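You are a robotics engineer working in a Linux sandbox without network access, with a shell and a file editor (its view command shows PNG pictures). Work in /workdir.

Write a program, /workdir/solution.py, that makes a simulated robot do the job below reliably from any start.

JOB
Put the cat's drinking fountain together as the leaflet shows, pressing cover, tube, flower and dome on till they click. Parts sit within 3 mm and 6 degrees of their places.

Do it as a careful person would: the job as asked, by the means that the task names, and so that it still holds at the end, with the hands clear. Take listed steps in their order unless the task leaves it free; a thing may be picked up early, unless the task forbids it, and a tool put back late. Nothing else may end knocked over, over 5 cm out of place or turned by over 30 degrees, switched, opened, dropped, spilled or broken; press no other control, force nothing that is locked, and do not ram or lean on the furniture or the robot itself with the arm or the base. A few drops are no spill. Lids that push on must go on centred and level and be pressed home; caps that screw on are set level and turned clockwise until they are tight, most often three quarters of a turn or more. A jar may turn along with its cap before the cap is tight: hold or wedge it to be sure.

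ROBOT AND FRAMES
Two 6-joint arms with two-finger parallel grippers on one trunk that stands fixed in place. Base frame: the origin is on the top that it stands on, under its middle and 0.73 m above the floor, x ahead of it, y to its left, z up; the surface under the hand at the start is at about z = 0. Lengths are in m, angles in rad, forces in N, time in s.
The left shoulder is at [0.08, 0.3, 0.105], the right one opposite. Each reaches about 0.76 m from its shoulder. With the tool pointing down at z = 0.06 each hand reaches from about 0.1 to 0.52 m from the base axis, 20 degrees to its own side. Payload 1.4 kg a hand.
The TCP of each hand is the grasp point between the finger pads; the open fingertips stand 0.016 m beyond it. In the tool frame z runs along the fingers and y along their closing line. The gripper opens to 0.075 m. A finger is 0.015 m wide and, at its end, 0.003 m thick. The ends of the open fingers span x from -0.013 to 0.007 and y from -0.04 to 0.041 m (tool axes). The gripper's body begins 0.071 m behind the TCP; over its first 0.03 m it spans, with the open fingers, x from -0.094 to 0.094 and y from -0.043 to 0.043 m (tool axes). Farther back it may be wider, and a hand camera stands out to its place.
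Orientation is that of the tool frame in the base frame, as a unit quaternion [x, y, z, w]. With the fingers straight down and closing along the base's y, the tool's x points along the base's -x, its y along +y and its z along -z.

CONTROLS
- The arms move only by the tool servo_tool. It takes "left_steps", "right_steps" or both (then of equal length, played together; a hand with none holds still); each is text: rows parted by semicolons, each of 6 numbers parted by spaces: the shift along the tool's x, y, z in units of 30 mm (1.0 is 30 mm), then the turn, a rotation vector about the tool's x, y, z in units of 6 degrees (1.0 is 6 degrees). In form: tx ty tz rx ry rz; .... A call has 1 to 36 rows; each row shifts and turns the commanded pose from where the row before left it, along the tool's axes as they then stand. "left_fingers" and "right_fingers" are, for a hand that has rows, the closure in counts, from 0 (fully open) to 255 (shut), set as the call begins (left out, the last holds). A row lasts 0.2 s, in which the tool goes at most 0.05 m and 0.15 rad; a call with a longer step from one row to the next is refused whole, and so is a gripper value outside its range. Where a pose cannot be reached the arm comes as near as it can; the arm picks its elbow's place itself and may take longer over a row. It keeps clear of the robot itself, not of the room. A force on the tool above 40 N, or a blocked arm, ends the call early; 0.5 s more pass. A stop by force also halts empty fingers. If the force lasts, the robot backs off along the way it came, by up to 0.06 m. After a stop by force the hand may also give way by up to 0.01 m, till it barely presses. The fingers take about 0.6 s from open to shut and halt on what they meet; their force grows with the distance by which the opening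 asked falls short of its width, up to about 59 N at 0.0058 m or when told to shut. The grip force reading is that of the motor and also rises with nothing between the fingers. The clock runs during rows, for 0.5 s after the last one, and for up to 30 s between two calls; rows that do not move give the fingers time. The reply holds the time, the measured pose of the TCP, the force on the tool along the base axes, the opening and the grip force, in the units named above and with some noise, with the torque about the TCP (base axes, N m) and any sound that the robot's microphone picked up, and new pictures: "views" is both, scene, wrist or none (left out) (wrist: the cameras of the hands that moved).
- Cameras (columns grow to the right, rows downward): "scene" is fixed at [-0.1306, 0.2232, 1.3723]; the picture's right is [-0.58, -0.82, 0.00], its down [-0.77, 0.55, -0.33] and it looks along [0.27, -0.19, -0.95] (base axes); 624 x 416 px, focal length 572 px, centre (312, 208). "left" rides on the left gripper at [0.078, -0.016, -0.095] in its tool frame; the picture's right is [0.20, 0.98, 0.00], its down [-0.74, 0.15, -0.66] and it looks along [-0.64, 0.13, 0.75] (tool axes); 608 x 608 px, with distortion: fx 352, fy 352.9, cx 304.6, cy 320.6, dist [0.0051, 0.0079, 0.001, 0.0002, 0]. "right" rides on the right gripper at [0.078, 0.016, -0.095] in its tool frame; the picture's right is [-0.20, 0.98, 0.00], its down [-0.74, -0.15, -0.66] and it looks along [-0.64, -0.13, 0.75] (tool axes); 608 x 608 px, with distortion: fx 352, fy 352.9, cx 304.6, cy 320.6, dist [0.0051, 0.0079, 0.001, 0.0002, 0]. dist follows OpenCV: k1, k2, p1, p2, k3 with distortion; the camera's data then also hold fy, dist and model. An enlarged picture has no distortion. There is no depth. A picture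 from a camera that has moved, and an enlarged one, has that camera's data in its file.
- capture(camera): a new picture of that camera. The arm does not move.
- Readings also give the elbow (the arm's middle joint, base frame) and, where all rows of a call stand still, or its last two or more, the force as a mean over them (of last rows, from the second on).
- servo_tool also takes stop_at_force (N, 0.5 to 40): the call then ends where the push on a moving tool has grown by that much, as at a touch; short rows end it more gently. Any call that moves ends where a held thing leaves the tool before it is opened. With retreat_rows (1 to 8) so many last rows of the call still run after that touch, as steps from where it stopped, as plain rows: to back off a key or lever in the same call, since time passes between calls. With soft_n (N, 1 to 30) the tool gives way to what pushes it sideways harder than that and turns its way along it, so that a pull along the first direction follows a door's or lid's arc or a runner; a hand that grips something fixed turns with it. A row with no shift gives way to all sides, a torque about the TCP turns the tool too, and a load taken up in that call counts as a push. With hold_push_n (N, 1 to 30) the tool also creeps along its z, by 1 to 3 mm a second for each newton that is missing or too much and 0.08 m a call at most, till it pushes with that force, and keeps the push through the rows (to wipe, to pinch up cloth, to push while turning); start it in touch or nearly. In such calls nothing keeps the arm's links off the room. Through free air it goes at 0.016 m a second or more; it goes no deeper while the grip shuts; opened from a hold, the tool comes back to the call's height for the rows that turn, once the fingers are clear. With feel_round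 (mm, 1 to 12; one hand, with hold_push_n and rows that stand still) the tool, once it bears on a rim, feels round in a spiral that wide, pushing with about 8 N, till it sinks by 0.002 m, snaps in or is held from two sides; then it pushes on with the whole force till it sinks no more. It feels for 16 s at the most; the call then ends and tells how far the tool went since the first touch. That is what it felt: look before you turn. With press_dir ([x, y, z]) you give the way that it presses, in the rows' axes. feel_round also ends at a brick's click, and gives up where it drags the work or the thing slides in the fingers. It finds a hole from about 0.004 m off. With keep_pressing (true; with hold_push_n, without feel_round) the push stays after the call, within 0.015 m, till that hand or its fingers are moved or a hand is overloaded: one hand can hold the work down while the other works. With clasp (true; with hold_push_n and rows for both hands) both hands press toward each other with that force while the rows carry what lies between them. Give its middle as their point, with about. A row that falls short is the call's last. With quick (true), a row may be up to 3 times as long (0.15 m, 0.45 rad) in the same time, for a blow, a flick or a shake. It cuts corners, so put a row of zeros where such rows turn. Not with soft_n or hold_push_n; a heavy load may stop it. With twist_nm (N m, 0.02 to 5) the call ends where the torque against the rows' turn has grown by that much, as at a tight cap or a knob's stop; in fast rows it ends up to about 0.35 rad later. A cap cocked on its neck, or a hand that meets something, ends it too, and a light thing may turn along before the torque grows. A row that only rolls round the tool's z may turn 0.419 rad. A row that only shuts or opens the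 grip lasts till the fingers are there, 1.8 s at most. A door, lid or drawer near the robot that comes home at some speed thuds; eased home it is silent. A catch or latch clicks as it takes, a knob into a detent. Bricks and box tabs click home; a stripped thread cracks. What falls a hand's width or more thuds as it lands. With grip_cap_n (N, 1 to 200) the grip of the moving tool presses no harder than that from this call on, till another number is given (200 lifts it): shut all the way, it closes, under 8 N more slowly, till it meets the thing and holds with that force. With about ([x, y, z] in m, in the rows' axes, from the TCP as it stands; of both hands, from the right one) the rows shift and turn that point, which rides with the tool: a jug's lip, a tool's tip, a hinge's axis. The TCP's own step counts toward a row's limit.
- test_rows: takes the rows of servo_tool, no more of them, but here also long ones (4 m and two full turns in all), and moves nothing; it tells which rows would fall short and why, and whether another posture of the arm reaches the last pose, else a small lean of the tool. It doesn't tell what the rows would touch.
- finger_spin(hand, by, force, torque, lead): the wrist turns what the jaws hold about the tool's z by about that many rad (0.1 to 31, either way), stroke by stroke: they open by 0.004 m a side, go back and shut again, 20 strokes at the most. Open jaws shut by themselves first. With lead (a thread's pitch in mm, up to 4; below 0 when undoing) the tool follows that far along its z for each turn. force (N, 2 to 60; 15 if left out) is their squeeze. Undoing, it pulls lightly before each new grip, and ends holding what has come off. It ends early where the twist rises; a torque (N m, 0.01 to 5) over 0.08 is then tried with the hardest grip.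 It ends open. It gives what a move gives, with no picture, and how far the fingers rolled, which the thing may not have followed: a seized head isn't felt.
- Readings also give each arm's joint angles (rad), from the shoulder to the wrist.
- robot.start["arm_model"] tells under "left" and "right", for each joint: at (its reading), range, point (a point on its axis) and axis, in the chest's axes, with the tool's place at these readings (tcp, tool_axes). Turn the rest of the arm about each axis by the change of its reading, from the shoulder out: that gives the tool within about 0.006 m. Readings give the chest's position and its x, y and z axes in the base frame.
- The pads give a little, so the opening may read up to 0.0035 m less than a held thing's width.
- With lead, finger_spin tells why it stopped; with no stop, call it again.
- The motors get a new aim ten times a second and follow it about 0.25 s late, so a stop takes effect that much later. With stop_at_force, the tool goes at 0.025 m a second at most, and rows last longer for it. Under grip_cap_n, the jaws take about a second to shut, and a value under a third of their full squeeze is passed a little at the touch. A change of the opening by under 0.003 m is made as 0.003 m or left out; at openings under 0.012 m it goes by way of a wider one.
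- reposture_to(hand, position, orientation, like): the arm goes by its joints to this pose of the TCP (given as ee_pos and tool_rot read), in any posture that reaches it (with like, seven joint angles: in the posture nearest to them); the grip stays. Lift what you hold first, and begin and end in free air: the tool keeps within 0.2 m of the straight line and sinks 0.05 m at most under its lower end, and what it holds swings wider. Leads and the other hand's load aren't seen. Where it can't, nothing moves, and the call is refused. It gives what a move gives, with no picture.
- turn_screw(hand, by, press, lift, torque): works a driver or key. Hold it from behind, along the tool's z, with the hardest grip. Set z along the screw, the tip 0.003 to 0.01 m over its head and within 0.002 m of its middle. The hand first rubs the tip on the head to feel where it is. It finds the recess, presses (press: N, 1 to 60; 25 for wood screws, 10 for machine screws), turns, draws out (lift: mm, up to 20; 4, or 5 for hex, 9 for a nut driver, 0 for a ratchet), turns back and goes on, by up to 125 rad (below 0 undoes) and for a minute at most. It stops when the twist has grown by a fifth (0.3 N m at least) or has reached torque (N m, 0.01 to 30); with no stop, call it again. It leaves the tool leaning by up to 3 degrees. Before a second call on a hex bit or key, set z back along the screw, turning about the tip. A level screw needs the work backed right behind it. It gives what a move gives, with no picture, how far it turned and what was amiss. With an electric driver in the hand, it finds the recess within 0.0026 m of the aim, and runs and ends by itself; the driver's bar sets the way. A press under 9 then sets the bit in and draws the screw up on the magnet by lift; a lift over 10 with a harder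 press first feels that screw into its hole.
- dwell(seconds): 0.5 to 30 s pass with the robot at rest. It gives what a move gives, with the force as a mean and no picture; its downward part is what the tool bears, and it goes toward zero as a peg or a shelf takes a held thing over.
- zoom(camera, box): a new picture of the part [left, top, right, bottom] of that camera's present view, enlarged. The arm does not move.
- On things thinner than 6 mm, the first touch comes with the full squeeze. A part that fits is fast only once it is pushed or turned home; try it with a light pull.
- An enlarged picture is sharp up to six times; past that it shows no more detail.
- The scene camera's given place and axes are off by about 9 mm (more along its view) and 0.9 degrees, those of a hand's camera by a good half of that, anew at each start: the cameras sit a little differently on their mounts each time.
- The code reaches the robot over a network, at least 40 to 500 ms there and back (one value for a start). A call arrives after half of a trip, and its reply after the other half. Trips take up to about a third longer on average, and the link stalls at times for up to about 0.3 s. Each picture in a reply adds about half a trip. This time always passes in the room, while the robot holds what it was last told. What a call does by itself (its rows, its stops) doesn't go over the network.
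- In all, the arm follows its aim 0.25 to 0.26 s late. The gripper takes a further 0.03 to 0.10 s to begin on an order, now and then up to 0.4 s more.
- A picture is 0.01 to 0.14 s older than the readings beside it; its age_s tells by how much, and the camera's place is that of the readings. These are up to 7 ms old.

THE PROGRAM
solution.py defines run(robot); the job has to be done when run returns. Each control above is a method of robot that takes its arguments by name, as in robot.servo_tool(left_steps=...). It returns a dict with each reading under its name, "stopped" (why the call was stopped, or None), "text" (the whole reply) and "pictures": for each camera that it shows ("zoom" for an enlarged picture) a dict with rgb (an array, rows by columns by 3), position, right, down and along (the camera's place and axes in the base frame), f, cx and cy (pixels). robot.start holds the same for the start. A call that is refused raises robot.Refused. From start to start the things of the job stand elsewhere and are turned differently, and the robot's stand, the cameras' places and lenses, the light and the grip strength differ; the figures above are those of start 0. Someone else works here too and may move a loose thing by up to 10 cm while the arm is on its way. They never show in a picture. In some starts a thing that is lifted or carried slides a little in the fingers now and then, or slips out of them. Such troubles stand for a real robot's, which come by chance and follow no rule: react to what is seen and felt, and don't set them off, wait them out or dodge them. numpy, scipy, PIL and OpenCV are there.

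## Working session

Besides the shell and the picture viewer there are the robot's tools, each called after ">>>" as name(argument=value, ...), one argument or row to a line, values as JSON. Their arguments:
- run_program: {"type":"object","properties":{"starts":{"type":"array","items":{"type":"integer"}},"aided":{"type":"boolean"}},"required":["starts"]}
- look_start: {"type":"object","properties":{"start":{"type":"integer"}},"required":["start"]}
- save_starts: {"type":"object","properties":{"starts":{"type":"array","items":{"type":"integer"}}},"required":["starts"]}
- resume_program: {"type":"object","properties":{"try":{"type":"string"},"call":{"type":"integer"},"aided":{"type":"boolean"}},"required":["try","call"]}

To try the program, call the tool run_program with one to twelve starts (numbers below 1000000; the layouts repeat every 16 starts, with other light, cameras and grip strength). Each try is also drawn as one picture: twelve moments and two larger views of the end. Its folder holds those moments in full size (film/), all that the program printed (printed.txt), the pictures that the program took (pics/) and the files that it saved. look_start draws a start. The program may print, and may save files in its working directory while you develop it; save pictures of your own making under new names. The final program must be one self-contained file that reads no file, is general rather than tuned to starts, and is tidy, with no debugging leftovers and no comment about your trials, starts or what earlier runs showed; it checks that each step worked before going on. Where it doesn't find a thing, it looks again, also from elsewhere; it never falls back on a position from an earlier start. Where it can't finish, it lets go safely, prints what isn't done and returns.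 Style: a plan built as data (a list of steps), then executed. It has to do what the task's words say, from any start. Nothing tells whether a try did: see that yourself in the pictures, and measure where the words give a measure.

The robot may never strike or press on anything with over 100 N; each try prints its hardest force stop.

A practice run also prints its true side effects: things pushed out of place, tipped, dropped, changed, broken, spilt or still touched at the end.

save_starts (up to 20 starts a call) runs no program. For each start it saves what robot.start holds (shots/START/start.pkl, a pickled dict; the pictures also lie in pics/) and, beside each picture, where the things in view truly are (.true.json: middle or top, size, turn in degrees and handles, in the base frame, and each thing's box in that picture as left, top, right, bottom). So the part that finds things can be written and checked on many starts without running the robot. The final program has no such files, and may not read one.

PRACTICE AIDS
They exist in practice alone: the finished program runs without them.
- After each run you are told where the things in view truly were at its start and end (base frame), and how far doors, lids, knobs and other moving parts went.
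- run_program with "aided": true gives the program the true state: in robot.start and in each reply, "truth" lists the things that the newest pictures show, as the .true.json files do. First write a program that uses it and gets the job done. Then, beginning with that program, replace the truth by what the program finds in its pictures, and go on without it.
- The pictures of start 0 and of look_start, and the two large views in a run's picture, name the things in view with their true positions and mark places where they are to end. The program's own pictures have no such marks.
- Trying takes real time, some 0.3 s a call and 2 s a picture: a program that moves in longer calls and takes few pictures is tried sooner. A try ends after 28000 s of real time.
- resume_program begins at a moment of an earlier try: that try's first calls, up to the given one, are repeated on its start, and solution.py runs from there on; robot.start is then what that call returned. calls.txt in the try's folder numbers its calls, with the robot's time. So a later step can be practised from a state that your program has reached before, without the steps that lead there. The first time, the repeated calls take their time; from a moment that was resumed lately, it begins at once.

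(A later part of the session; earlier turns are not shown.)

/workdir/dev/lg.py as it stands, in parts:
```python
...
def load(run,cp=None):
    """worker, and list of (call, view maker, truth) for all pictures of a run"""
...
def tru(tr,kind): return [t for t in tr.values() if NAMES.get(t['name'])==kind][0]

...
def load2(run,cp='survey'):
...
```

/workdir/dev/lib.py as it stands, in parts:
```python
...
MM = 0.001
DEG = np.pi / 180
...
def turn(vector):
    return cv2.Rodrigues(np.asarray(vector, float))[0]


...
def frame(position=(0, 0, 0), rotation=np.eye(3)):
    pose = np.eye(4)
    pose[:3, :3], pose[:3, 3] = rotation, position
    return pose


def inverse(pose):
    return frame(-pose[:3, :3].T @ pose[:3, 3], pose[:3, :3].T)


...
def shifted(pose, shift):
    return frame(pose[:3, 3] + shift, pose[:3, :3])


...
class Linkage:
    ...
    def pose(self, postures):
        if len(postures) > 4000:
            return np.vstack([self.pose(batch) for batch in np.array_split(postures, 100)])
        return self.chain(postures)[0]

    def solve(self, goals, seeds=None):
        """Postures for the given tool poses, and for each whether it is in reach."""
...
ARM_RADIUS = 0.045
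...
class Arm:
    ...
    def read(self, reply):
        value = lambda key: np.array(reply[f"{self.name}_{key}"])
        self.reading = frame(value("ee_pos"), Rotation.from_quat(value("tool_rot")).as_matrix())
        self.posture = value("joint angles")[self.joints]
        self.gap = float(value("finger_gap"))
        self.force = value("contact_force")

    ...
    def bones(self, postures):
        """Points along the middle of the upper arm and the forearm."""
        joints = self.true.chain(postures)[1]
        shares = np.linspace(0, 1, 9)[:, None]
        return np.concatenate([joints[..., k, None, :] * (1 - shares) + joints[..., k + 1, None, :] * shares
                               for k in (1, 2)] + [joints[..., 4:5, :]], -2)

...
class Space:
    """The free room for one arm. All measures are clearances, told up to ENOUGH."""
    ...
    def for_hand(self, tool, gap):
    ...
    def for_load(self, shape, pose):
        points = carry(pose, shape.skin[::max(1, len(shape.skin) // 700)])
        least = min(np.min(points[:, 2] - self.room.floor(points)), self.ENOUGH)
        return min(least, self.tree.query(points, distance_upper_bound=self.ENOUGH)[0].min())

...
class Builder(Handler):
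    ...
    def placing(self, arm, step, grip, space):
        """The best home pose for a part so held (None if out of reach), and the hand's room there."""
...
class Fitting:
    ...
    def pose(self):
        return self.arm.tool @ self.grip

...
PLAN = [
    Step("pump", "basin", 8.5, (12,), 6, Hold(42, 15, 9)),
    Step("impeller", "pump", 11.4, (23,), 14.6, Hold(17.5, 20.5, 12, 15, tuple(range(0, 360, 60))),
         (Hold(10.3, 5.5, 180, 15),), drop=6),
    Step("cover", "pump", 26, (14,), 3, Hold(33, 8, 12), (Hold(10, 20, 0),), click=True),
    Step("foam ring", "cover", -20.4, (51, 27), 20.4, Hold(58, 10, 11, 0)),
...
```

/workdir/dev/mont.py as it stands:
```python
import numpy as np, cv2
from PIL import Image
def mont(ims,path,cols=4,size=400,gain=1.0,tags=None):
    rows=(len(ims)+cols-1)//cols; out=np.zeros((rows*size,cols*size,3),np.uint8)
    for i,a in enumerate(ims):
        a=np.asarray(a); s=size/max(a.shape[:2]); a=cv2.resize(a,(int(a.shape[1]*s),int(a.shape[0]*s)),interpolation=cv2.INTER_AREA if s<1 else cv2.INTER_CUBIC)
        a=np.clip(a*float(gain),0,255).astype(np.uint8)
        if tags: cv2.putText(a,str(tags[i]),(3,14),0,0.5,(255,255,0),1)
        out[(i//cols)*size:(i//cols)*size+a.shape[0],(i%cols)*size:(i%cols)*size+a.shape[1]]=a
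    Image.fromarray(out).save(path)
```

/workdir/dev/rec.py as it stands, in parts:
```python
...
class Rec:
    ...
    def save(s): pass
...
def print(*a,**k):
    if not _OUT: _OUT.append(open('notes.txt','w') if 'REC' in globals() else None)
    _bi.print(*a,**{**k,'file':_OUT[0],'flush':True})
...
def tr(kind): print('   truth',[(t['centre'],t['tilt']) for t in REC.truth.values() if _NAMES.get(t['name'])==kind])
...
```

>>> run_program(
  starts=[96,98,99,100,101,102],
  aided=true,
)

```text
start 96: the program ran to its end; ended at 2691 s after 1438 calls; force stops 1, the hardest at 40 N; side effects: wf basin tipped; picture: runs/035_start96/film.png
truly, at the start (base frame, m): cordless pump middle [0.155, -0.083, 0.021], turned 130.0 degrees; impeller middle [0.284, -0.184, 0.021], turned -172.0 degrees; foam ring middle [0.152, -0.219, 0.016], turned 16.0 degrees; filter dish middle [0.441, 0.268, 0.022], turned 129.0 degrees; carbon filter middle [0.225, 0.333, 0.019], turned 41.0 degrees; carbon filter middle [0.234, -0.354, 0.019], turned -23.0 degrees; drinking plate middle [0.4, -0.225, 0.021], turned -90.0 degrees; impeller cover middle [0.191, -0.017, 0.021], turned -180.0 degrees; riser tube middle [0.23, -0.238, 0.017], turned 67.0 degrees; flower spout middle [0.181, 0.186, 0.022], turned 64.0 degrees; flower dome middle [0.226, -0.157, 0.018], turned 7.0 degrees; fountain leaflet middle [0.615, -0.164, 0.133], turned -91.0 degrees; fountain basin middle [0.375, -0.015, 0.047], turned -90.0 degrees; drying board middle [0.33, -0.015, 0.012], turned -90.0 degrees; linen napkin middle [0.568, -0.602, 0.131], its own corners [[0.735, -0.441, 0.132], [0.431, -0.437, 0.134], [0.413, -0.744, 0.131], [0.718, -0.749, 0.131]], 100% lying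 open
truly, at the end (base frame, m): filter dish middle [0.659, 0.202, 0.062], turned -65.0 degrees; carbon filter middle [0.647, 0.183, 0.093], turned -116.0 degrees; drinking plate middle [0.659, 0.218, 0.073], turned 17.0 degrees; riser tube middle [0.659, 0.213, 0.071], turned 141.0 degrees; flower spout middle [0.303, 0.201, 0.022], turned 120.0 degrees; flower dome middle [0.226, -0.157, 0.018], turned 7.0 degrees; fountain leaflet middle [0.615, -0.164, 0.133], turned -91.0 degrees; drying board middle [0.33, -0.015, 0.012], turned -90.0 degrees; linen napkin middle [0.568, -0.602, 0.131], its own corners [[0.735, -0.441, 0.132], [0.431, -0.437, 0.134], [0.413, -0.744, 0.131], [0.718, -0.749, 0.131]], 100% lying open; fountain basin middle [0.674, 0.156, 0.09], turned -170.0 degrees
ENDED flower False real 7489 cpu 365 rss 355

start 98: the program ran to its end; ended at 198 s after 91 calls; force stops 0; side effects: wf pump is still touched; picture: runs/035_start98/film.png
truly, at the start (base frame, m): cordless pump middle [0.034, 0.127, 0.015], turned 12.0 degrees; impeller middle [0.255, 0.052, 0.021], turned -116.0 degrees; foam ring middle [0.222, -0.15, 0.019], turned -90.0 degrees; filter dish middle [0.456, 0.25, 0.022], turned -49.0 degrees; carbon filter middle [0.205, 0.331, 0.019], turned 77.0 degrees; carbon filter middle [0.202, -0.358, 0.019], turned -30.0 degrees; drinking plate middle [0.4, -0.225, 0.021], turned -90.0 degrees; impeller cover middle [0.222, -0.015, 0.021], turned -90.0 degrees; riser tube middle [0.142, -0.179, 0.008], turned -162.0 degrees; flower spout middle [0.124, 0.075, 0.013], turned 28.0 degrees; flower dome middle [0.336, -0.383, 0.018], turned 122.0 degrees; fountain leaflet middle [0.639, -0.169, 0.133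], turned -92.0 degrees; fountain basin middle [0.375, -0.015, 0.047], turned -90.0 degrees; drying board middle [0.33, -0.015, 0.012], turned -90.0 degrees; linen napkin middle [0.568, -0.602, 0.131], its own corners [[0.735, -0.441, 0.132], [0.431, -0.437, 0.134], [0.413, -0.744, 0.131], [0.718, -0.749, 0.131]], 100% lying open
truly, at the end (base frame, m): cordless pump middle [0.034, 0.127, 0.036], turned 12.0 degrees; impeller middle [0.255, 0.052, 0.021], turned -116.0 degrees; foam ring middle [0.222, -0.15, 0.019], turned -90.0 degrees; filter dish middle [0.456, 0.25, 0.022], turned -49.0 degrees; carbon filter middle [0.205, 0.331, 0.019], turned 77.0 degrees; carbon filter middle [0.202, -0.358, 0.019], turned -30.0 degrees; drinking plate middle [0.4, -0.225, 0.021], turned -90.0 degrees; impeller cover middle [0.222, -0.015, 0.021], turned -90.0 degrees; riser tube middle [0.142, -0.179, 0.008], turned -162.0 degrees; flower spout middle [0.124, 0.075, 0.013], turned 28.0 degrees; flower dome middle [0.336, -0.383, 0.018], turned 122.0 degrees; drying board middle [0.33, -0.015, 0.012], turned -90.0 degrees; fountain basin middle [0.375, -0.015, 0.047], turned -90.0 degrees
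ENDED pump False real 503 cpu 107 rss 357

start 99: the program ran to its end; ended at 460 s after 205 calls; force stops 0; side effects: none; picture: runs/035_start99/film.png
truly, at the start (base frame, m): cordless pump middle [0.075, 0.171, 0.015], turned 47.0 degrees; foam ring middle [0.24, -0.167, 0.019], turned -74.0 degrees; filter dish middle [0.479, 0.226, 0.022], turned 22.0 degrees; carbon filter middle [0.285, 0.296, 0.019], turned 89.0 degrees; carbon filter middle [0.202, -0.323, 0.019], turned 75.0 degrees; drinking plate middle [0.4, -0.225, 0.021], turned -90.0 degrees; impeller cover middle [0.155, -0.119, 0.018], turned 124.0 degrees; riser tube middle [0.304, -0.349, 0.017], turned 25.0 degrees; flower spout middle [0.231, 0.136, 0.022], turned 72.0 degrees; flower dome middle [0.169, -0.193, 0.018], turned -71.0 degrees; fountain leaflet middle [0.638, -0.129, 0.133], turned -99.0 degrees; fountain basin middle [0.375, -0.015, 0.047], turned -90.0 degrees; drying board middle [0.33, -0.015, 0.012], turned -90.0 degrees; linen napkin middle [0.568, -0.602, 0.131], its own corners [[0.735, -0.441, 0.132], [0.431, -0.437, 0.134], [0.413, -0.744, 0.131], [0.718, -0.749, 0.131]], 100% lying open
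truly, at the end (base frame, m): cordless pump middle [0.259, -0.1, 0.024], turned -52.0 degrees; impeller middle [0.125, 0.062, 0.012], turned 122.0 degrees; foam ring middle [0.242, -0.169, 0.019], turned -74.0 degrees; filter dish middle [0.481, 0.224, 0.022], turned 22.0 degrees; carbon filter middle [0.287, 0.294, 0.019], turned 88.0 degrees; carbon filter middle [0.204, -0.325, 0.019], turned 75.0 degrees; drinking plate middle [0.402, -0.268, 0.021], turned -101.0 degrees; impeller cover middle [0.156, -0.12, 0.017], turned 122.0 degrees; riser tube middle [0.306, -0.35, 0.017], turned 43.0 degrees; flower spout middle [0.233, 0.134, 0.022], turned 72.0 degrees; flower dome middle [0.171, -0.195, 0.018], turned -71.0 degrees; fountain basin middle [0.471, -0.104, 0.048], turned -86.0 degrees; drying board middle [0.332, -0.017, 0.012], turned -90.0 degrees; linen napkin middle [0.568, -0.602, 0.131], its own corners [[0.735, -0.441, 0.132], [0.431, -0.437, 0.134], [0.413, -0.744, 0.131], [0.718, -0.749, 0.131]], 100% lying open; fountain leaflet middle [0.654, -0.135, 0.133], turned -98.0 degrees
ENDED pump False real 1158 cpu 117 rss 360

start 100: the program ran to its end; ended at 712 s after 422 calls; force stops 0; side effects: none; picture: runs/035_start100/film.png
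truly, at the start (base frame, m): cordless pump middle [0.13, 0.177, 0.015], turned 135.0 degrees; impeller middle [0.285, -0.209, 0.021], turned -90.0 degrees; foam ring middle [0.189, -0.13, 0.019], turned 20.0 degrees; filter dish middle [0.398, 0.19, 0.022], turned -90.0 degrees; carbon filter middle [0.211, 0.322, 0.019], turned -76.0 degrees; carbon filter middle [0.194, -0.334, 0.019], turned -83.0 degrees; drinking plate middle [0.4, -0.225, 0.021], turned -90.0 degrees; impeller cover middle [0.168, -0.043, 0.021], turned 111.0 degrees; riser tube middle [0.271, 0.11, 0.017], turned -1.0 degrees; flower spout middle [0.242, 0.192, 0.022], turned -156.0 degrees; flower dome middle [0.175, -0.215, 0.018], turned -93.0 degrees; fountain leaflet middle [0.642, -0.152, 0.133], turned -82.0 degrees; fountain basin middle [0.375, -0.015, 0.047], turned -90.0 degrees; drying board middle [0.33, -0.015, 0.012], turned -90.0 degrees; linen napkin middle [0.568, -0.602, 0.131], its own corners [[0.735, -0.441, 0.132], [0.431, -0.437, 0.134], [0.413, -0.744, 0.131], [0.718, -0.749, 0.131]], 100% lying open
truly, at the end (base frame, m): foam ring middle [0.274, 0.262, 0.019], turned 124.0 degrees; filter dish middle [0.398, 0.19, 0.022], turned -90.0 degrees; carbon filter middle [0.211, 0.322, 0.019], turned -76.0 degrees; carbon filter middle [0.194, -0.334, 0.019], turned -83.0 degrees; drinking plate middle [0.4, -0.225, 0.021], turned -90.0 degrees; impeller cover middle [0.375, -0.015, 0.055], turned -148.0 degrees; riser tube middle [0.271, 0.108, 0.017], turned -94.0 degrees; flower spout middle [0.242, 0.192, 0.022], turned -156.0 degrees; flower dome middle [0.175, -0.215, 0.018], turned -93.0 degrees; fountain basin middle [0.375, -0.015, 0.047], turned -90.0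 degrees; drying board middle [0.33, -0.015, 0.012], turned -90.0 degrees; fountain leaflet middle [0.642, -0.152, 0.133], turned -82.0 degrees; linen napkin middle [0.568, -0.602, 0.131], its own corners [[0.735, -0.441, 0.132], [0.431, -0.437, 0.134], [0.413, -0.744, 0.131], [0.718, -0.749, 0.131]], 100% lying open
ENDED foam ring False real 1707 cpu 177 rss 359

start 101: the program ran to its end; ended at 1666 s after 934 calls; force stops 0; side effects: none; picture: runs/035_start101/film.png
truly, at the start (base frame, m): cordless pump middle [0.167, 0.097, 0.024], turned 14.0 degrees; impeller middle [0.283, -0.151, 0.021], turned 81.0 degrees; foam ring middle [0.178, -0.138, 0.019], turned -99.0 degrees; filter dish middle [0.422, 0.281, 0.022], turned -80.0 degrees; carbon filter middle [0.243, 0.307, 0.019], turned 90.0 degrees; carbon filter middle [0.2, -0.337, 0.019], turned -178.0 degrees; drinking plate middle [0.4, -0.225, 0.021], turned -90.0 degrees; impeller cover middle [0.174, -0.061, 0.021], turned 106.0 degrees; riser tube middle [0.285, 0.164, 0.017], turned -29.0 degrees; flower spout middle [0.18, 0.208, 0.022], turned 165.0 degrees; flower dome middle [0.249, -0.025, 0.018], turned 167.0 degrees; fountain leaflet middle [0.64, -0.133, 0.133], turned -86.0 degrees; fountain basin middle [0.375, -0.015, 0.047], turned -90.0 degrees; drying board middle [0.33, -0.015, 0.012], turned -90.0 degrees; linen napkin middle [0.568, -0.602, 0.131], its own corners [[0.735, -0.441, 0.132], [0.431, -0.437, 0.134], [0.413, -0.744, 0.131], [0.718, -0.749, 0.131]], 100% lying open
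truly, at the end (base frame, m): filter dish middle [0.376, -0.014, 0.072], turned -100.0 degrees; carbon filter middle [0.383, 0.022, 0.073], turned 79.0 degrees; drinking plate middle [0.376, -0.014, 0.09], turned -148.0 degrees; riser tube middle [0.375, -0.015, 0.086], turned 27.0 degrees; flower spout middle [0.298, 0.182, 0.022], turned -120.0 degrees; flower dome middle [0.249, -0.025, 0.018], turned 167.0 degrees; fountain basin middle [0.376, -0.014, 0.047], turned -90.0 degrees; drying board middle [0.33, -0.015, 0.012], turned -90.0 degrees; fountain leaflet middle [0.64, -0.133, 0.133], turned -86.0 degrees; linen napkin middle [0.568, -0.602, 0.131], its own corners [[0.735, -0.441, 0.132], [0.431, -0.437, 0.134], [0.413, -0.744, 0.131], [0.718, -0.749, 0.131]], 100% lying open
ENDED flower False real 5063 cpu 251 rss 364

start 102: the program ran to its end; ended at 1006 s after 667 calls; force stops 0; side effects: none; picture: runs/035_start102/film.png
truly, at the start (base frame, m): cordless pump middle [0.153, -0.022, 0.02], turned 66.0 degrees; impeller middle [0.042, 0.138, 0.012], turned -162.0 degrees; foam ring middle [0.222, -0.15, 0.019], turned -90.0 degrees; filter dish middle [0.447, 0.188, 0.022], turned -11.0 degrees; carbon filter middle [0.243, 0.307, 0.019], turned 90.0 degrees; carbon filter middle [0.219, -0.336, 0.019], turned -55.0 degrees; drinking plate middle [0.4, -0.225, 0.021], turned -90.0 degrees; impeller cover middle [0.138, -0.107, 0.012], turned 131.0 degrees; riser tube middle [0.304, 0.111, 0.017], turned 7.0 degrees; flower spout middle [0.222, 0.2, 0.022], turned -90.0 degrees; flower dome middle [0.171, -0.234, 0.018], turned -120.0 degrees; fountain leaflet middle [0.648, -0.155, 0.133], turned -91.0 degrees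; fountain basin middle [0.375, -0.015, 0.047], turned -90.0 degrees; drying board middle [0.33, -0.015, 0.012], turned -90.0 degrees; linen napkin middle [0.568, -0.602, 0.131], its own corners [[0.735, -0.441, 0.132], [0.431, -0.437, 0.134], [0.413, -0.744, 0.131], [0.718, -0.749, 0.131]], 100% lying open
truly, at the end (base frame, m): cordless pump middle [0.376, -0.015, 0.032], turned 153.0 degrees; foam ring middle [0.376, -0.015, 0.033], turned -81.0 degrees; filter dish middle [0.447, 0.188, 0.022], turned -11.0 degrees; carbon filter middle [0.243, 0.307, 0.019], turned 90.0 degrees; carbon filter middle [0.219, -0.336, 0.019], turned -55.0 degrees; drinking plate middle [0.4, -0.225, 0.021], turned -90.0 degrees; impeller cover middle [0.376, -0.015, 0.055], turned 71.0 degrees; riser tube middle [0.315, 0.206, 0.017], turned 159.0 degrees; flower spout middle [0.222, 0.2, 0.022], turned -90.0 degrees; flower dome middle [0.171, -0.234, 0.018], turned -120.0 degrees; fountain basin middle [0.375, -0.015, 0.047], turned -90.0 degrees; drying board middle [0.33, -0.015, 0.012], turned -90.0 degrees; fountain leaflet middle [0.648, -0.155, 0.133], turned -91.0 degrees; linen napkin middle [0.568, -0.602, 0.131], its own corners [[0.735, -0.441, 0.132], [0.431, -0.437, 0.134], [0.413, -0.744, 0.131], [0.718, -0.749, 0.131]], 100% lying open
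ENDED tube False real 2543 cpu 352 rss 353
```

```bash
cd /workdir; awk 'NR%12==1' /tmp/mem.log | tr '\n' ';'; echo; for s in 96 98 99 100 101 102; do echo "== $s"; grep -E "STEP|^[a-z ]+:|!!|missing" runs/035_start$s/notes.txt | grep -v "!! None" | cut -c1-150 | uniq -c | cut -c5-; done
```

```text
22:55:29 323 0.03 0;23:07:30 1389 0.87 0;23:19:30 1213 0.40 0;23:31:30 968 0.29 0;23:43:30 742 0.08 0;23:55:31 744 0.10 0;00:07:31 732 0.12 0;00:19:32 734 0.05 0;00:31:32 501 0.01 0;00:43:32 498 0.00 0;00:55:33 499 0.02 0;
== 96
  1 #70 t99 STEP survey real 318 cpu 62 rss 355
  1 #117 t225 STEP pump True real 561 cpu 76 rss 355
  1 #156 t304 STEP impeller True real 701 cpu 92 rss 355
  1 #232 t452 STEP cover True real 1056 cpu 114 rss 355
  1 foam ring: the foam ring has slipped out of the fingers
  1 #458 t887 STEP foam ring True real 1881 cpu 208 rss 355
  1 #529 t1028 STEP tube True real 2256 cpu 224 rss 355
  1 #586 t1148 STEP dish True real 2513 cpu 237 rss 355
  1 #671 t1296 STEP first filter True real 2912 cpu 248 rss 355
  1 second filter: the fingers did not close on the filter
  1 #766 t1475 STEP second filter True real 3387 cpu 258 rss 355
  1 plate: the plate does not sit in its place
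  1 #880 t1681 STEP plate True real 3941 cpu 277 rss 355
  1 #960 t1860   !! stopped in row 4 (left hand): the arm was blocked; the commanded pose is now the measured one None
  1 flower: the left arm's push ended early (stopped in row 4 (left hand): the arm was blocked; the commanded pose is now the measured one)
  1 #1029 t1976   !! stopped in row 4 (left hand): the arm was blocked; the commanded pose is now the measured one None
  1 flower: the left arm's push ended early (stopped in row 4 (left hand): the arm was blocked; the commanded pose is now the measured one)
  1 flower: the flower does not go onto its seat
  1 #1251 t2371   !! stopped in row 4 (left hand): the arm was blocked; the commanded pose is now the measured one None
  1 flower: the left arm's push ended early (stopped in row 4 (left hand): the arm was blocked; the commanded pose is now the measured one)
  1 #1369 t2582   !! stopped in row 3 (left hand): the arm was blocked; the commanded pose is now the measured one None
  1 flower: the left arm's push ended early (stopped in row 3 (left hand): the arm was blocked; the commanded pose is now the measured one)
  1 #1413 t2656   !! stopped in row 4 (left hand): the arm was blocked; the commanded pose is now the measured one None
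  1 flower: the left arm's push ended early (stopped in row 4 (left hand): the arm was blocked; the commanded pose is now the measured one)
  1 #1415 t2659 STEP flower False real 7337 cpu 363 rss 355
  1 #1422 t2668   !! stopped in row 5 (left hand): the force on the tool passed its limit at 40 N (the readings are from after the stop); the commanded po
== 98
  1 #70 t101 STEP survey real 309 cpu 55 rss 357
  6 pump: the right arm finds no free way
  1 #91 t197 STEP pump False real 487 cpu 92 rss 357
== 99
  1 #70 t110 STEP survey real 330 cpu 51 rss 360
  1 pump: the pump is no longer where it was
  1 pump: the fingers did not close on the pump
  2 pump: the right arm's move ended early (None)
  2 pump: the pump and its seat cannot be seen
  1 #188 t418 STEP pump False real 1031 cpu 109 rss 360
== 100
  1 #70 t88 STEP survey real 308 cpu 61 rss 359
  1 #120 t203 STEP pump True real 544 cpu 72 rss 359
  1 #164 t305 STEP impeller True real 760 cpu 104 rss 359
  1 #222 t434 STEP cover True real 1089 cpu 133 rss 359
  1 #238 t462   !! stopped in row 1 (right hand): the held thing left the tool; the commanded pose is now the measured one None
  1 foam ring: the fingers did not close on the foam ring
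  1 #257 t490   !! stopped in row 2 (right hand): the held thing left the tool; the commanded pose is now the measured one None
  1 foam ring: the fingers did not close on the foam ring
  1 #279 t539   !! stopped in row 3 (left hand): the held thing left the tool; the commanded pose is now the measured one None
  2 foam ring: the left arm cannot reach where it should go
  2 foam ring: the left arm's push ended early (None)
  1 #410 t694 STEP foam ring False real 1663 cpu 176 rss 359
== 101
  1 #70 t94 STEP survey real 304 cpu 57 rss 364
  1 #116 t214 STEP pump True real 552 cpu 68 rss 364
  1 #173 t308 STEP impeller True real 752 cpu 89 rss 364
  1 #222 t403 STEP cover True real 1014 cpu 103 rss 364
  1 #273 t500 STEP foam ring True real 1252 cpu 125 rss 364
  1 #338 t626 STEP tube True real 1537 cpu 139 rss 364
  1 #381 t726 STEP dish True real 1804 cpu 166 rss 364
  1 #455 t837 STEP first filter True real 2139 cpu 177 rss 364
  1 #532 t960 STEP second filter True real 2463 cpu 187 rss 364
  1 plate: the plate does not sit in its place
  1 #695 t1268 STEP plate True real 3266 cpu 223 rss 364
  1 #752 t1366   !! stopped in row 4 (left hand): the arm was blocked; the commanded pose is now the measured one None
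  1 flower: the left arm's push ended early (stopped in row 4 (left hand): the arm was blocked; the commanded pose is now the measured one)
  1 #789 t1426   !! stopped in row 4 (left hand): the arm was blocked; the commanded pose is now the measured one None
  1 flower: the left arm's push ended early (stopped in row 4 (left hand): the arm was blocked; the commanded pose is now the measured one)
  1 #823 t1484   !! stopped in row 4 (left hand): the arm was blocked; the commanded pose is now the measured one None
  1 flower: the left arm's push ended early (stopped in row 4 (left hand): the arm was blocked; the commanded pose is now the measured one)
  1 #852 t1529   !! stopped in row 4 (left hand): the arm was blocked; the commanded pose is now the measured one None
  1 flower: the left arm's push ended early (stopped in row 4 (left hand): the arm was blocked; the commanded pose is now the measured one)
  1 #888 t1587   !! stopped in row 4 (left hand): the arm was blocked; the commanded pose is now the measured one None
  1 flower: the left arm's push ended early (stopped in row 4 (left hand): the arm was blocked; the commanded pose is now the measured one)
  1 #919 t1640   !! stopped in row 4 (left hand): the arm was blocked; the commanded pose is now the measured one None
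  1 flower: the left arm's push ended early (stopped in row 4 (left hand): the arm was blocked; the commanded pose is now the measured one)
  1 #920 t1641 STEP flower False real 4971 cpu 250 rss 364
== 102
  1 #70 t102 STEP survey real 320 cpu 54 rss 353
  1 #111 t219   !! stopped in row 2 (left hand): the held thing left the tool; the commanded pose is now the measured one None
  1 pump: the left arm's move ended early (stopped in row 2 (left hand): the held thing left the tool; the commanded pose is now the measured one)
  1 #163 t320 STEP pump True real 765 cpu 90 rss 353
  1 #221 t451 STEP impeller True real 1068 cpu 123 rss 353
  1 #270 t554 STEP cover True real 1318 cpu 140 rss 353
  1 #287 t590   !! stopped in row 3 (right hand): the held thing left the tool; the commanded pose is now the measured one None
  1 #335 t688 STEP foam ring True real 1591 cpu 157 rss 353
  6 tube: there is no way to get a better grip on the tube
  1 #653 t726 STEP tube False real 2479 cpu 351 rss 353
```

```bash
cd /workdir
for s in 96 98 99 100 101 102; do echo "== $s"; sed -n 2,13p runs/035_start$s/notes.txt | awk '{printf "%s;", $0}' | sed 's/  */ /g; s/err//g; s/tilt//g'; echo; done; echo; sed -n '15,200p' runs/035_start99/notes.txt | cut -c1-150
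```

```text
== 96
 basin [ 0.2 -0.4 0. ]  0.0/0; plate [ 0.7 -1.6 0.1]  0.1/0; dish [ 0.2 -1.1 -0.6]  0.0/0; filter [ 0.2 2.6 -2.4]  0.4/0; filter [-1.2 -1.6 -4.9]  0.7/0; foam ring [ 0.7 -1.7 -2.3]  13.0/13; pump [-0.4 -0.2 1.9]  21.5/22; dome [-0.2 1.2 3.7]  12.2/0; flower [0.8 0. 1. ]  0.3/0; tube [-0.9 2.6 -0.1]  88.0/90; cover [-0.3 -0.6 0.2]  0.3/0; impeller [-1.9 -2.9 4.3]  0.3/0;
== 98
 basin [-0.7 -0.2 0. ]  0.0/0; plate [ 0.2 -1.7 0.3]  0.2/0; dish [-0.5 1. 0.3]  0.2/0; filter [-0.9 1.9 -1.3]  0.4/0; filter [-1.6 -2.6 -1.5]  2.2/0; foam ring [-1. -0.6 0.5]  0.1/0; pump [-0.3 -0.6 -2.3]  0.2/0; dome [-2.1 -0.5 3.5]  4.3/0; flower [-0.8 -1.6 -0. ]  0.5/0; tube [ 0.3 -2.5 -1. ]  88.7/90; cover [-1.1 -1. 1.5]  0.7/0; impeller [-1.7 -2.1 3. ]  1.2/0;
== 99
 basin [ 1.2 -1.1 0. ]  0.0/0; plate [ 0.9 -1.9 0.6]  0.2/0; dish [ 0.5 -0.6 -0.1]  0.1/0; filter [-0.2 -0.8 -1.7]  0.5/0; filter [-1.4 -0.9 -3.4]  2.1/0; foam ring [ 0.1 -0.4 0.3]  0.2/0; pump [-0.2 -0.3 1.4]  0.3/0; dome [ 1.7 -3.1 -1. ]  9.7/0; flower [0.5 0.6 2.3]  0.4/0; tube [-0.1 -0.7 2.4]  90.0/90; cover [-0. -0.6 0.7]  23.5/24; impeller [ 1.1 -3. 2.7]  0.3/0;
== 100
 basin [-0.9 -0.5 -0. ]  0.0/0; plate [ 0.1 -0.4 0.6]  0.1/0; dish [-1.3 -0. 0.4]  0.2/0; filter [ 0.4 -3.3 -0.9]  1.0/0; filter [-0.5 2.4 -1.4]  0.7/0; foam ring [-0.7 -1.5 -0.1]  0.3/0; pump [-0.6 0.1 -1. ]  0.2/0; dome [-2.8 1.1 4.5]  2.5/0; flower [-1.7 -0.4 1. ]  0.1/0; tube [-1.3 -0.4 0.9]  89.6/90; cover [-0.1 0.4 1.8]  1.8/0; impeller [-2.9 1.2 5.6]  1.1/0;
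== 101
 basin [-0.1 0.1 -0. ]  0.0/0; plate [ 0.4 -2. 0.9]  0.1/0; dish [-0.3 -1. 0.3]  0.2/0; filter [ 0.8 -3.6 -0.6]  0.2/0; filter [ 0.1 1.5 -0.9]  0.3/0; foam ring [-1.1 -0.7 0. ]  0.4/0; pump [-0.4 -0.4 1.1]  0.1/0; dome [ 0.7 -0.6 1.8]  4.1/0; flower [ 1.1 -0.2 0.5]  0.0/0; tube [-0.4 -0.6 0.7]  90.0/90; cover [ 0.7 -0.3 1.4]  0.8/0; impeller [-0.3 0.7 2.5]  0.6/0;
== 102
 basin [-3.4 1.3 0. ]  0.0/0; plate [ 0.2 -1.5 0. ]  0.2/0; dish [ 1.4 4.1 -1.2]  0.1/0; filter [ 0.9 -1.3 -1.2]  0.2/0; filter [ 0. 1.4 -2.2]  1.0/0; foam ring [-4.1 1.9 1.2]  0.2/0; pump [-3.1 2.2 1.8]  19.8/20; dome [-2.1 1.4 2.1]  1.3/0; flower [-1.1 1.2 -0.2]  0.1/0; tube [-1.8 0.7 0.5]  89.1/90; cover [-3.2 3.1 2.2]  0.3/0; impeller [-1.6 0.7 2. ]  0.2/0;

#76 t152 inspect pump sup 0.66 n395 err[ 0.2 -0.8  1.2] tilt 0.3/0 pic 1
#84 t175 take pump sup 0.02 n370 err[29.6 65.3  1.5] tilt 2.0/0 pic 2 [ 2.5  0.6  0.3 -1.9 -0.1 -0. ]
pump: the pump is no longer where it was
#92 t199 doubtful pump sup 0.02 n378 err[28.8 61.2 -0.4] tilt 8.0/0 pic
#92 t199 inspect pump sup 0.11 n165 err[27.9 49.8 10.9] tilt 101.3/0 pic 3
#105 t223 suspect pump sup 0.81 n466 err[ 0.9 -0.7  1.5] tilt 0.6/0 pic
#111 t242 inspect pump sup 0.68 n393 err[ 1.  -1.1  1.3] tilt 0.3/0 pic 4
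#121 t270 take pump sup 0.64 n398 err[-1.  -0.5  2.3] tilt 0.4/0 pic 5 [-2.2  0.7  1.   0.4  0.5 -0. ]
#129 t287 reached [ 0.4  1.   3.4  0.5 -0.1  0.1]
#129 t287 gap 0.0581
pump: the fingers did not close on the pump
#137 t301 inspect pump sup 0.74 n334 err[-1.5 -2.1  1.8] tilt 0.9/0 pic 6
#144 t329 take pump sup 0.66 n403 err[-0.5 -0.7  2.2] tilt 0.5/0 pic 7 [ 1.   1.6  0.4  0.8 -0.2 -0. ]
#152 t345 reached [1.2 0.2 1.9 0.1 0.  0. ]
#153 t348 gap 0.0416
#155 t350 grip pump sup 0.66 n364 err[-0.6 -0.1  3.2] tilt 0.4/1 pic 8 [-1.  -0.5 -2.5  0.2 -0.2 -0. ]
pump: the right arm's move ended early (None)
pump: the right arm's move ended early (None)
#165 t369 grip pump sup 0.15 n340 err[ 2.9 -3.2 -0.9] tilt 3.3/2 pic 9 [ 2.5 -0.7 -0.5 -1.6  4.8  0.7]
#165 t369 grip pump sup 0.23 n351 err[-0.4 -7.2  5.4] tilt 1.4/2 pic 10 [ 5.7 -1.  -7.5 -2.7  1.3  0.7]
#165 t369 grip pump sup 0.22 n337 err[ -4.  -10.1   8.3] tilt 5.1/2 pic 11 [ 10.9  -1.5 -11.4   0.7   6.1   0.2]
#174 t395 compare l pic 12 0.64/153 0.13/53 [0.  9.8 0.7] [-0.8 10.1  1.4  0.1 -0.  -0. ]
#175 t395 compare r pic 13 0.65/352 0.04/18 [-0.5 -0.2 -0.3] [ 0.2  0.1 -0.1  0.1 -0.1  0. ]
#175 t395 measure [0. 0. 0. 0. 0. 0.] to home [ -2.7 -10.    1.3  -2.1   1.6  -0.4]
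pump: the pump and its seat cannot be seen
#178 t398 grip pump sup 0.66 n360 err[ 3.4 -3.1  0.1] tilt 2.3/2 pic 14 [-0.5 -0.2 -0.4 -0.1 -0.1  0. ]
#187 t418 compare l pic 15 0.53/142 0.09/53 [-2.6  1.5 -3.8] [-4.1  0.8 -3.8 -0.3  0.5 -0. ]
#188 t418 compare r pic 16 0.68/355 0.24/45 [-8.1  3.2  4.3] [-7.9  3.5  4.2 -0.1 -0.1  0. ]
#188 t418 measure [0. 0. 0. 0. 0. 0.] to home [ 3.2 -6.4  6.5 -1.  -0.3 -0.1]
pump: the pump and its seat cannot be seen
#188 t418 STEP pump False real 1031 cpu 109 rss 360
   truth [([0.377, -0.02, 0.037], 1)]
CHECKPOINT pump call 188
#193 t435 grip pump sup 0.69 n360 err[-0.1  0.2  1.3] tilt 0.5/0 pic 17 [-0.2  0.1  0.1 -0.  -0.1 -0. ]
```

View /workdir/runs/035_start99/film.png

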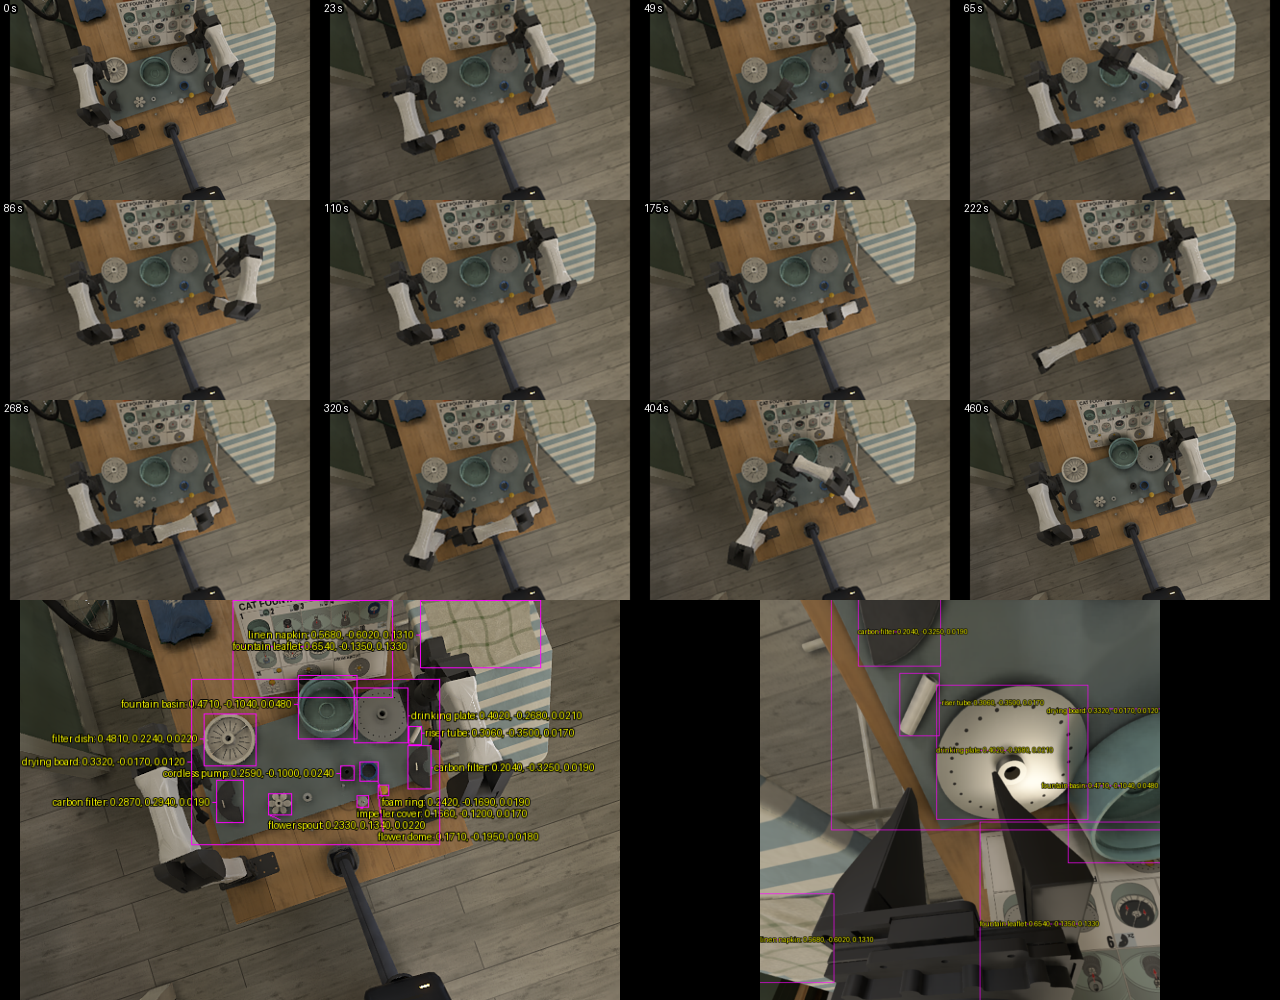

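```bash
cd /workdir/dev && cat > calls.py <<'E'
import sys,glob,pickle,numpy as np
np.set_printoptions(precision=2,suppress=True,linewidth=190)
d=glob.glob('/workdir/runs/'+sys.argv[1])[0]; lo,hi=int(sys.argv[2]),int(sys.argv[3]); kinds=sys.argv[4:]
f=open(d+'/log.pks','rb'); tr={}
while True:
    try: n,name,kw,r=pickle.load(f)
    except Exception: break
    for t in r.get('truth') or []: tr[t['name']]=t
    if n>hi: break
    if n<lo: continue
    h='left' if 'left_steps' in kw else 'right'
    txt=[l[:230] for l in r['text'].split('\n') if not l.startswith(('left_','right_','chest','time')) and l.strip() and 'joints allow' not in l]
    if name=='servo_tool':
        print(n,h[0],len(kw[h+'_steps'].split(';')),kw.get(h+'_fingers',''),(np.array(r[h+'_ee_pos'])*1000).round(0),np.array(r[h+'_contact_force']).round(0),np.array(r[h+'_joint angles'])[[0,1,3,4,5,6]],r[h+'_finger_gap'],*txt)
    elif name=='test_rows': print(n,'test',h[0],*[t[:150] for t in txt if 'every row' not in t])
    else: print(n,name,kw['camera'][0],*[(t['centre'],t['tilt']) for t in r.get('truth') or [] if any(k in t['name'] for k in kinds)])
E
python calls.py 035_start99 150 167 basin pump
```

```text
150 r 2  [58. 95. 34.] [1. 1. 1.] [ 1.6   0.56  1.46  1.04  1.46 -0.7 ] 0.0581
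151 r 2  [57. 95. 33.] [0. 2. 2.] [ 1.6   0.56  1.46  1.04  1.46 -0.7 ] 0.0581
152 r 2  [57. 94. 33.] [-0.  2.  0.] [ 1.6   0.56  1.46  1.04  1.46 -0.7 ] 0.0581
153 r 7 255 [57. 94. 32.] [0. 1. 0.] [ 1.6   0.56  1.46  1.03  1.47 -0.7 ] 0.0416
154 r 4  [58. 94. 52.] [ 0. -1. -3.] [ 1.6   0.56  1.39  1.12  1.47 -0.7 ] 0.0416
155 zoom r ([0.047, 0.106, 0.034], 1) ([0.375, -0.015, 0.047], 0)
156 test r right hand would fall short: row 3, 4, 5, 6, 7, 8, 9, 10, 11 (row 3: the arm would meet the other arm; short by 0.028 m and 0.122 rad; another posture
157 test l
158 l 31  [320. 323. 161.] [ 1. -1. -0.] [-0.09  0.13  1.54  1.46  1.56 -0.02] 0.0581
159 test r
160 r 15  [338.  28.  70.] [-14.   7.   2.] [0.8  0.67 1.14 1.18 1.4  0.03] 0.0413
161 test r
162 r 3  [360.   8.  71.] [-9. 16. 10.] [0.75 0.67 1.13 1.18 1.46 0.03] 0.0413
163 test r
164 r 3  [385. -27.  72.] [-13.  14.  10.] [ 0.71  0.67  1.14  1.2   1.58 -0.04] 0.0413
165 zoom r ([0.382, -0.019, 0.063], 2) ([0.469, -0.099, 0.047], 0)
166 r 10  [389. -33.  72.] [-11.  14.  11.] [ 0.7   0.64  1.17  1.18  1.6  -0.05] 0.0413
167 r 11  [389. -32.  71.] [-11.  14.  16.] [ 0.7   0.64  1.19  1.16  1.61 -0.04] 0.0413
```

```bash
cd /workdir/dev && cat > t35.py <<'E'
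from lg import *
w,L,R=load2('035_start99')
a=w.arms[1]; a.read(R[158][2]); w.arms[0].read(R[158][2])
here=a.reading
print(R[156][2]['text'][:600])
for n in 160,162,164:
  for s in R[n][1]['right_steps'].split(';'):
    r=np.array(s.split(),float); here=here@frame(r[:3]*.03,turn(r[3:]*6*DEG)); print(n,(here[:3,3]*1000).round(0),here[:3,2].round(2),a.told.solve(here)[0][0])
  a.read(R[n][2]); print('->',a.reading[:3,3]*1000); here=a.reading
print(w.room.basin.pose)
E
python t35.py
```

```text
right hand would fall short: row 3, 4, 5, 6, 7, 8, 9, 10, 11 (row 3: the arm would meet the other arm; short by 0.028 m and 0.122 rad; another posture of the arm reaches the last pose)
160 [82. 95. 45.] [-0.1  0.1 -1. ] [ 1.5  0.6  1.4  1.1  1.5 -0.6]
160 [106.  95.  45.] [-0.1  0.1 -1. ] [ 1.5  0.6  1.4  1.1  1.5 -0.6]
160 [131.  93.  45.] [-0.1  0.1 -1. ] [ 1.4  0.6  1.3  1.1  1.5 -0.5]
160 [155.  89.  46.] [-0.1  0.1 -1. ] [ 1.4  0.6  1.3  1.1  1.5 -0.5]
160 [179.  84.  46.] [-0.   0.1 -1. ] [ 1.3  0.6  1.3  1.1  1.5 -0.5]
160 [203.  78.  47.] [-0.   0.1 -1. ] [ 1.2  0.6  1.3  1.1  1.5 -0.4]
160 [227.  70.  47.] [-0.   0.1 -1. ] [ 1.2  0.6  1.3  1.1  1.5 -0.4]
160 [250.  60.  47.] [ 0.   0.1 -1. ] [ 1.1  0.6  1.3  1.1  1.5 -0.3]
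160 [273.  50.  48.] [ 0.   0.1 -1. ] [ 1.   0.7  1.3  1.2  1.5 -0.3]
160 [295.  38.  48.] [ 0.   0.1 -1. ] [ 1.   0.7  1.2  1.2  1.5 -0.2]
160 [316.  25.  49.] [ 0.   0.1 -1. ] [ 0.9  0.7  1.2  1.2  1.6 -0.2]
160 [337.  10.  49.] [ 0.1  0.1 -1. ] [ 0.9  0.7  1.2  1.2  1.6 -0.1]
160 [357.  -6.  49.] [ 0.1  0.1 -1. ] [ 0.8  0.7  1.2  1.2  1.6 -0.1]
160 [376. -23.  50.] [ 0.1  0.1 -1. ] [ 0.7  0.7  1.2  1.2  1.6 -0. ]
160 [376. -23.  50.] [ 0.1  0.1 -1. ] [ 0.7  0.7  1.2  1.2  1.6 -0. ]
-> [337.6  27.7  69.9]
162 [358.   3.  63.] [ 0.   0.1 -1. ] [0.8 0.7 1.2 1.2 1.5 0. ]
162 [377. -23.  57.] [ 0.1  0.1 -1. ] [ 0.7  0.7  1.2  1.2  1.6 -0. ]
162 [377. -23.  57.] [ 0.1  0.1 -1. ] [ 0.7  0.7  1.2  1.2  1.6 -0. ]
-> [360.3   7.9  70.9]
164 [369.  -7.  64.] [ 0.1  0.1 -1. ] [0.7 0.7 1.2 1.2 1.5 0. ]
164 [377. -23.  57.] [ 0.1  0.1 -1. ] [ 0.7  0.7  1.2  1.2  1.6 -0. ]
164 [377. -23.  57.] [ 0.1  0.1 -1. ] [ 0.7  0.7  1.2  1.2  1.6 -0. ]
-> [385.2 -27.1  71.7]
[[ 1.  -0.   0.   0.4]
 [ 0.   1.   0.  -0. ]
 [-0.  -0.   1.   0. ]
 [ 0.   0.   0.   1. ]]
```

```bash
cd /workdir/dev && cat > t36.py <<'E'
from lg import *
for run,n in ('035_start99',158),('035_start98',91):
    w,L,R=load2(run,'survey')
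    last=[r for k,(nm,kw,r) in R.items() if k<=n and nm=='servo_tool'][-1]
    for a in w.arms: a.read(last)
    a=w.arms[1]; p=w.room['pump']; p.pose=None; a.held=p; a.hold=PLAN[0].hold
    t=tru(L[max(k for k in L if k<=n)][1],'pump'); a.grip=inverse(a.tool)@frame(np.array(t['centre'])-Z*.0145)
    sp=Space(w.room,a); home=w.placing(a,PLAN[0],a.grip,Space(w.room,a,alone=True))[0]
    goal=a.true.solve(shifted(home,Z*.015)@inverse(a.grip))[0][0]
    for q in a.posture,goal:
        tool=a.true.pose(q); b=a.bones(q)
        print(run,q,'hand',sp.for_hand(tool,a.gap)/MM,'load',sp.for_load(p.shape,tool@a.grip)/MM,'other',(sp.other_tree.query(b)[0].min()-ARM_RADIUS)/MM,'arm',(sp.tree.query(b[9:])[0]-ARM_RADIUS)/MM, sp.points[sp.tree.query(b[9:])[1]][np.argmin(sp.tree.query(b[9:])[0])]/MM)
    print(w.arms[0].posture, a.told.limits.T, a.told.points/MM)
E
python t36.py; sed -n '15,200p' ../runs/035_start98/notes.txt | cut -c1-150; python calls.py 035_start98 76 92
```

```text
035_start99 [ 1.6  0.6  1.4  1.1  1.5 -0.7] hand 8.338097106064868 load 19.488586269187586 other 70.04929411349237 arm [ 52.1  20.9 -10.3 -41.4 -43.7 -44.3 -38.7  -7.5  23.7  70. ] [ 38.   17.1 306.2]
035_start99 [ 0.7  0.7  1.2  1.2  1.6 -0. ] hand 14.362089387199228 load 10.469358855282621 other 210.95291510274643 arm [157.6 163.9 174.7 187.5 180.5 177.7 178.9 170.2 146.5 107.2] [570.5  26.1 240. ]
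[-0.1  0.1  1.5  1.5  1.6 -0. ] [[-2.6 -1.5  0.  -1.5  0.  -2.1]
 [ 3.   2.1  3.1  1.5  3.1  2.1]] [[  60.1 -300.1   64.2]
 [  80.1 -299.9  105.1]
 [ 192.9 -298.9  343.8]
 [ 444.3 -296.5  365.1]
 [ 481.8 -296.2  290. ]
 [ 441.3 -296.4  255.8]]
035_start98 [ 1.7  0.7  1.2  1.1  1.5 -0.7] hand 18.801666304689817 load 21.732571782594373 other 60.01564863559503 arm [ 32.6   1.1 -30.2 -41.5 -39.9 -40.3 -18.   13.5  44.8  60. ] [ 38.  -27.5 296.3]
035_start98 [ 0.7  0.6  1.2  1.1  1.6 -0.1] hand 11.93852720819347 load 10.46928561612165 other 206.25634669887344 arm [163.7 169.  178.6 183.9 177.  174.4 175.7 169.9 146.8 108.4] [438.8  41.4  85. ]
[-0.1  0.1  1.6  1.5  1.6  0. ] [[-2.6 -1.5  0.  -1.5  0.  -2.1]
 [ 3.   2.1  3.1  1.5  3.1  2.1]] [[  60.  -300.1   64.1]
 [  80.  -299.9  105. ]
 [ 197.2 -298.7  341.6]
 [ 448.9 -296.1  357.6]
 [ 485.9 -295.8  282.3]
 [ 445.2 -295.8  248.4]]
#77 t147 inspect pump sup 0.68 n399 err[ 0.4 -1.5  0.4] tilt 0.4/0 pic 1
#84 t185 take pump sup 0.57 n404 err[-0.7  0.1 -0.1] tilt 0.2/0 pic 2 [-1.1  1.7 -0.5  0.4  0.2  0. ]
#88 t193 reached [-0.2 -0.8  0.4 -0.1 -0.1 -0.1]
#89 t196 gap 0.041
#91 t197 grip pump sup 0.51 n348 err[-1.4  0.4  0.5] tilt 0.6/1 pic 3 [-2.3  1.2 -1.  -0.   0.1 -0. ]
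pump: the right arm finds no free way
pump: the right arm finds no free way
pump: the right arm finds no free way
pump: the right arm finds no free way
pump: the right arm finds no free way
pump: the right arm finds no free way
#91 t197 STEP pump False real 487 cpu 92 rss 357
   truth [([0.034, 0.127, 0.036], 1)]
CHECKPOINT pump call 91
76 l 25  [ 30. 134. 100.] [ 3. -2.  4.] [ 1.64 -0.7   2.4   1.07  1.69  1.03] 0.075
77 zoom l
78 r 4 57 [ 318. -321.  159.] [-4.  1. -2.] [-0.08  0.12  1.56  1.46  1.57  0.  ] 0.058
79 test l
80 l 31  [319. 323. 160.] [-5. -1. -5.] [-0.08  0.13  1.55  1.46  1.58  0.  ] 0.075
81 test r
82 r 28  [ 40. 127.  78.] [-0. -5. -1.] [ 1.65  0.62  1.19  1.19  1.48 -0.72] 0.058
83 r 9  [ 37. 129.  75.] [ 1. -0. -1.] [ 1.65  0.62  1.19  1.19  1.47 -0.73] 0.058
84 zoom r
85 r 11  [ 32. 133.  55.] [0. 3. 1.] [ 1.66  0.63  1.26  1.09  1.46 -0.72] 0.058
86 r 9  [ 33. 132.  49.] [ 1. -5. -2.] [ 1.66  0.64  1.25  1.09  1.46 -0.72] 0.058
87 r 3  [ 31. 136.  37.] [-0.  0.  2.] [ 1.66  0.65  1.29  1.03  1.46 -0.72] 0.058
88 r 2  [ 31. 135.  36.] [ 0. -0.  1.] [ 1.66  0.65  1.29  1.03  1.46 -0.72] 0.058
89 r 7 255 [ 31. 135.  34.] [ 2. -5. -1.] [ 1.66  0.66  1.29  1.04  1.46 -0.72] 0.041
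90 r 4  [ 33. 135.  56.] [-1.  4. -1.] [ 1.66  0.66  1.2   1.13  1.46 -0.72] 0.041
91 zoom r
```

```bash
cd /workdir/dev && ls ../runs/035_start98/film | head -20; python - <<'E'
from mont import *
import glob
f=sorted(glob.glob('/workdir/runs/035_start98/film/*'))
ims=[np.array(Image.open(x).convert('RGB')) for x in (f[11],'/workdir/shots/1/pics/000_scene.png' if 0 else glob.glob('/workdir/shots/1/pics/*scene.png')[0])]
mont(ims,'../pics/a.png',cols=2,size=780); a=Image.open('../pics/a.png').crop((0,0,1560,520)); a.save('../pics/a.png')
E
```

```text
00_0s.png
01_16s.png
02_27s.png
03_38s.png
04_54s.png
05_68s.png
06_79s.png
07_91s.png
08_132s.png
09_147s.png
10_182s.png
11_198s.png
```

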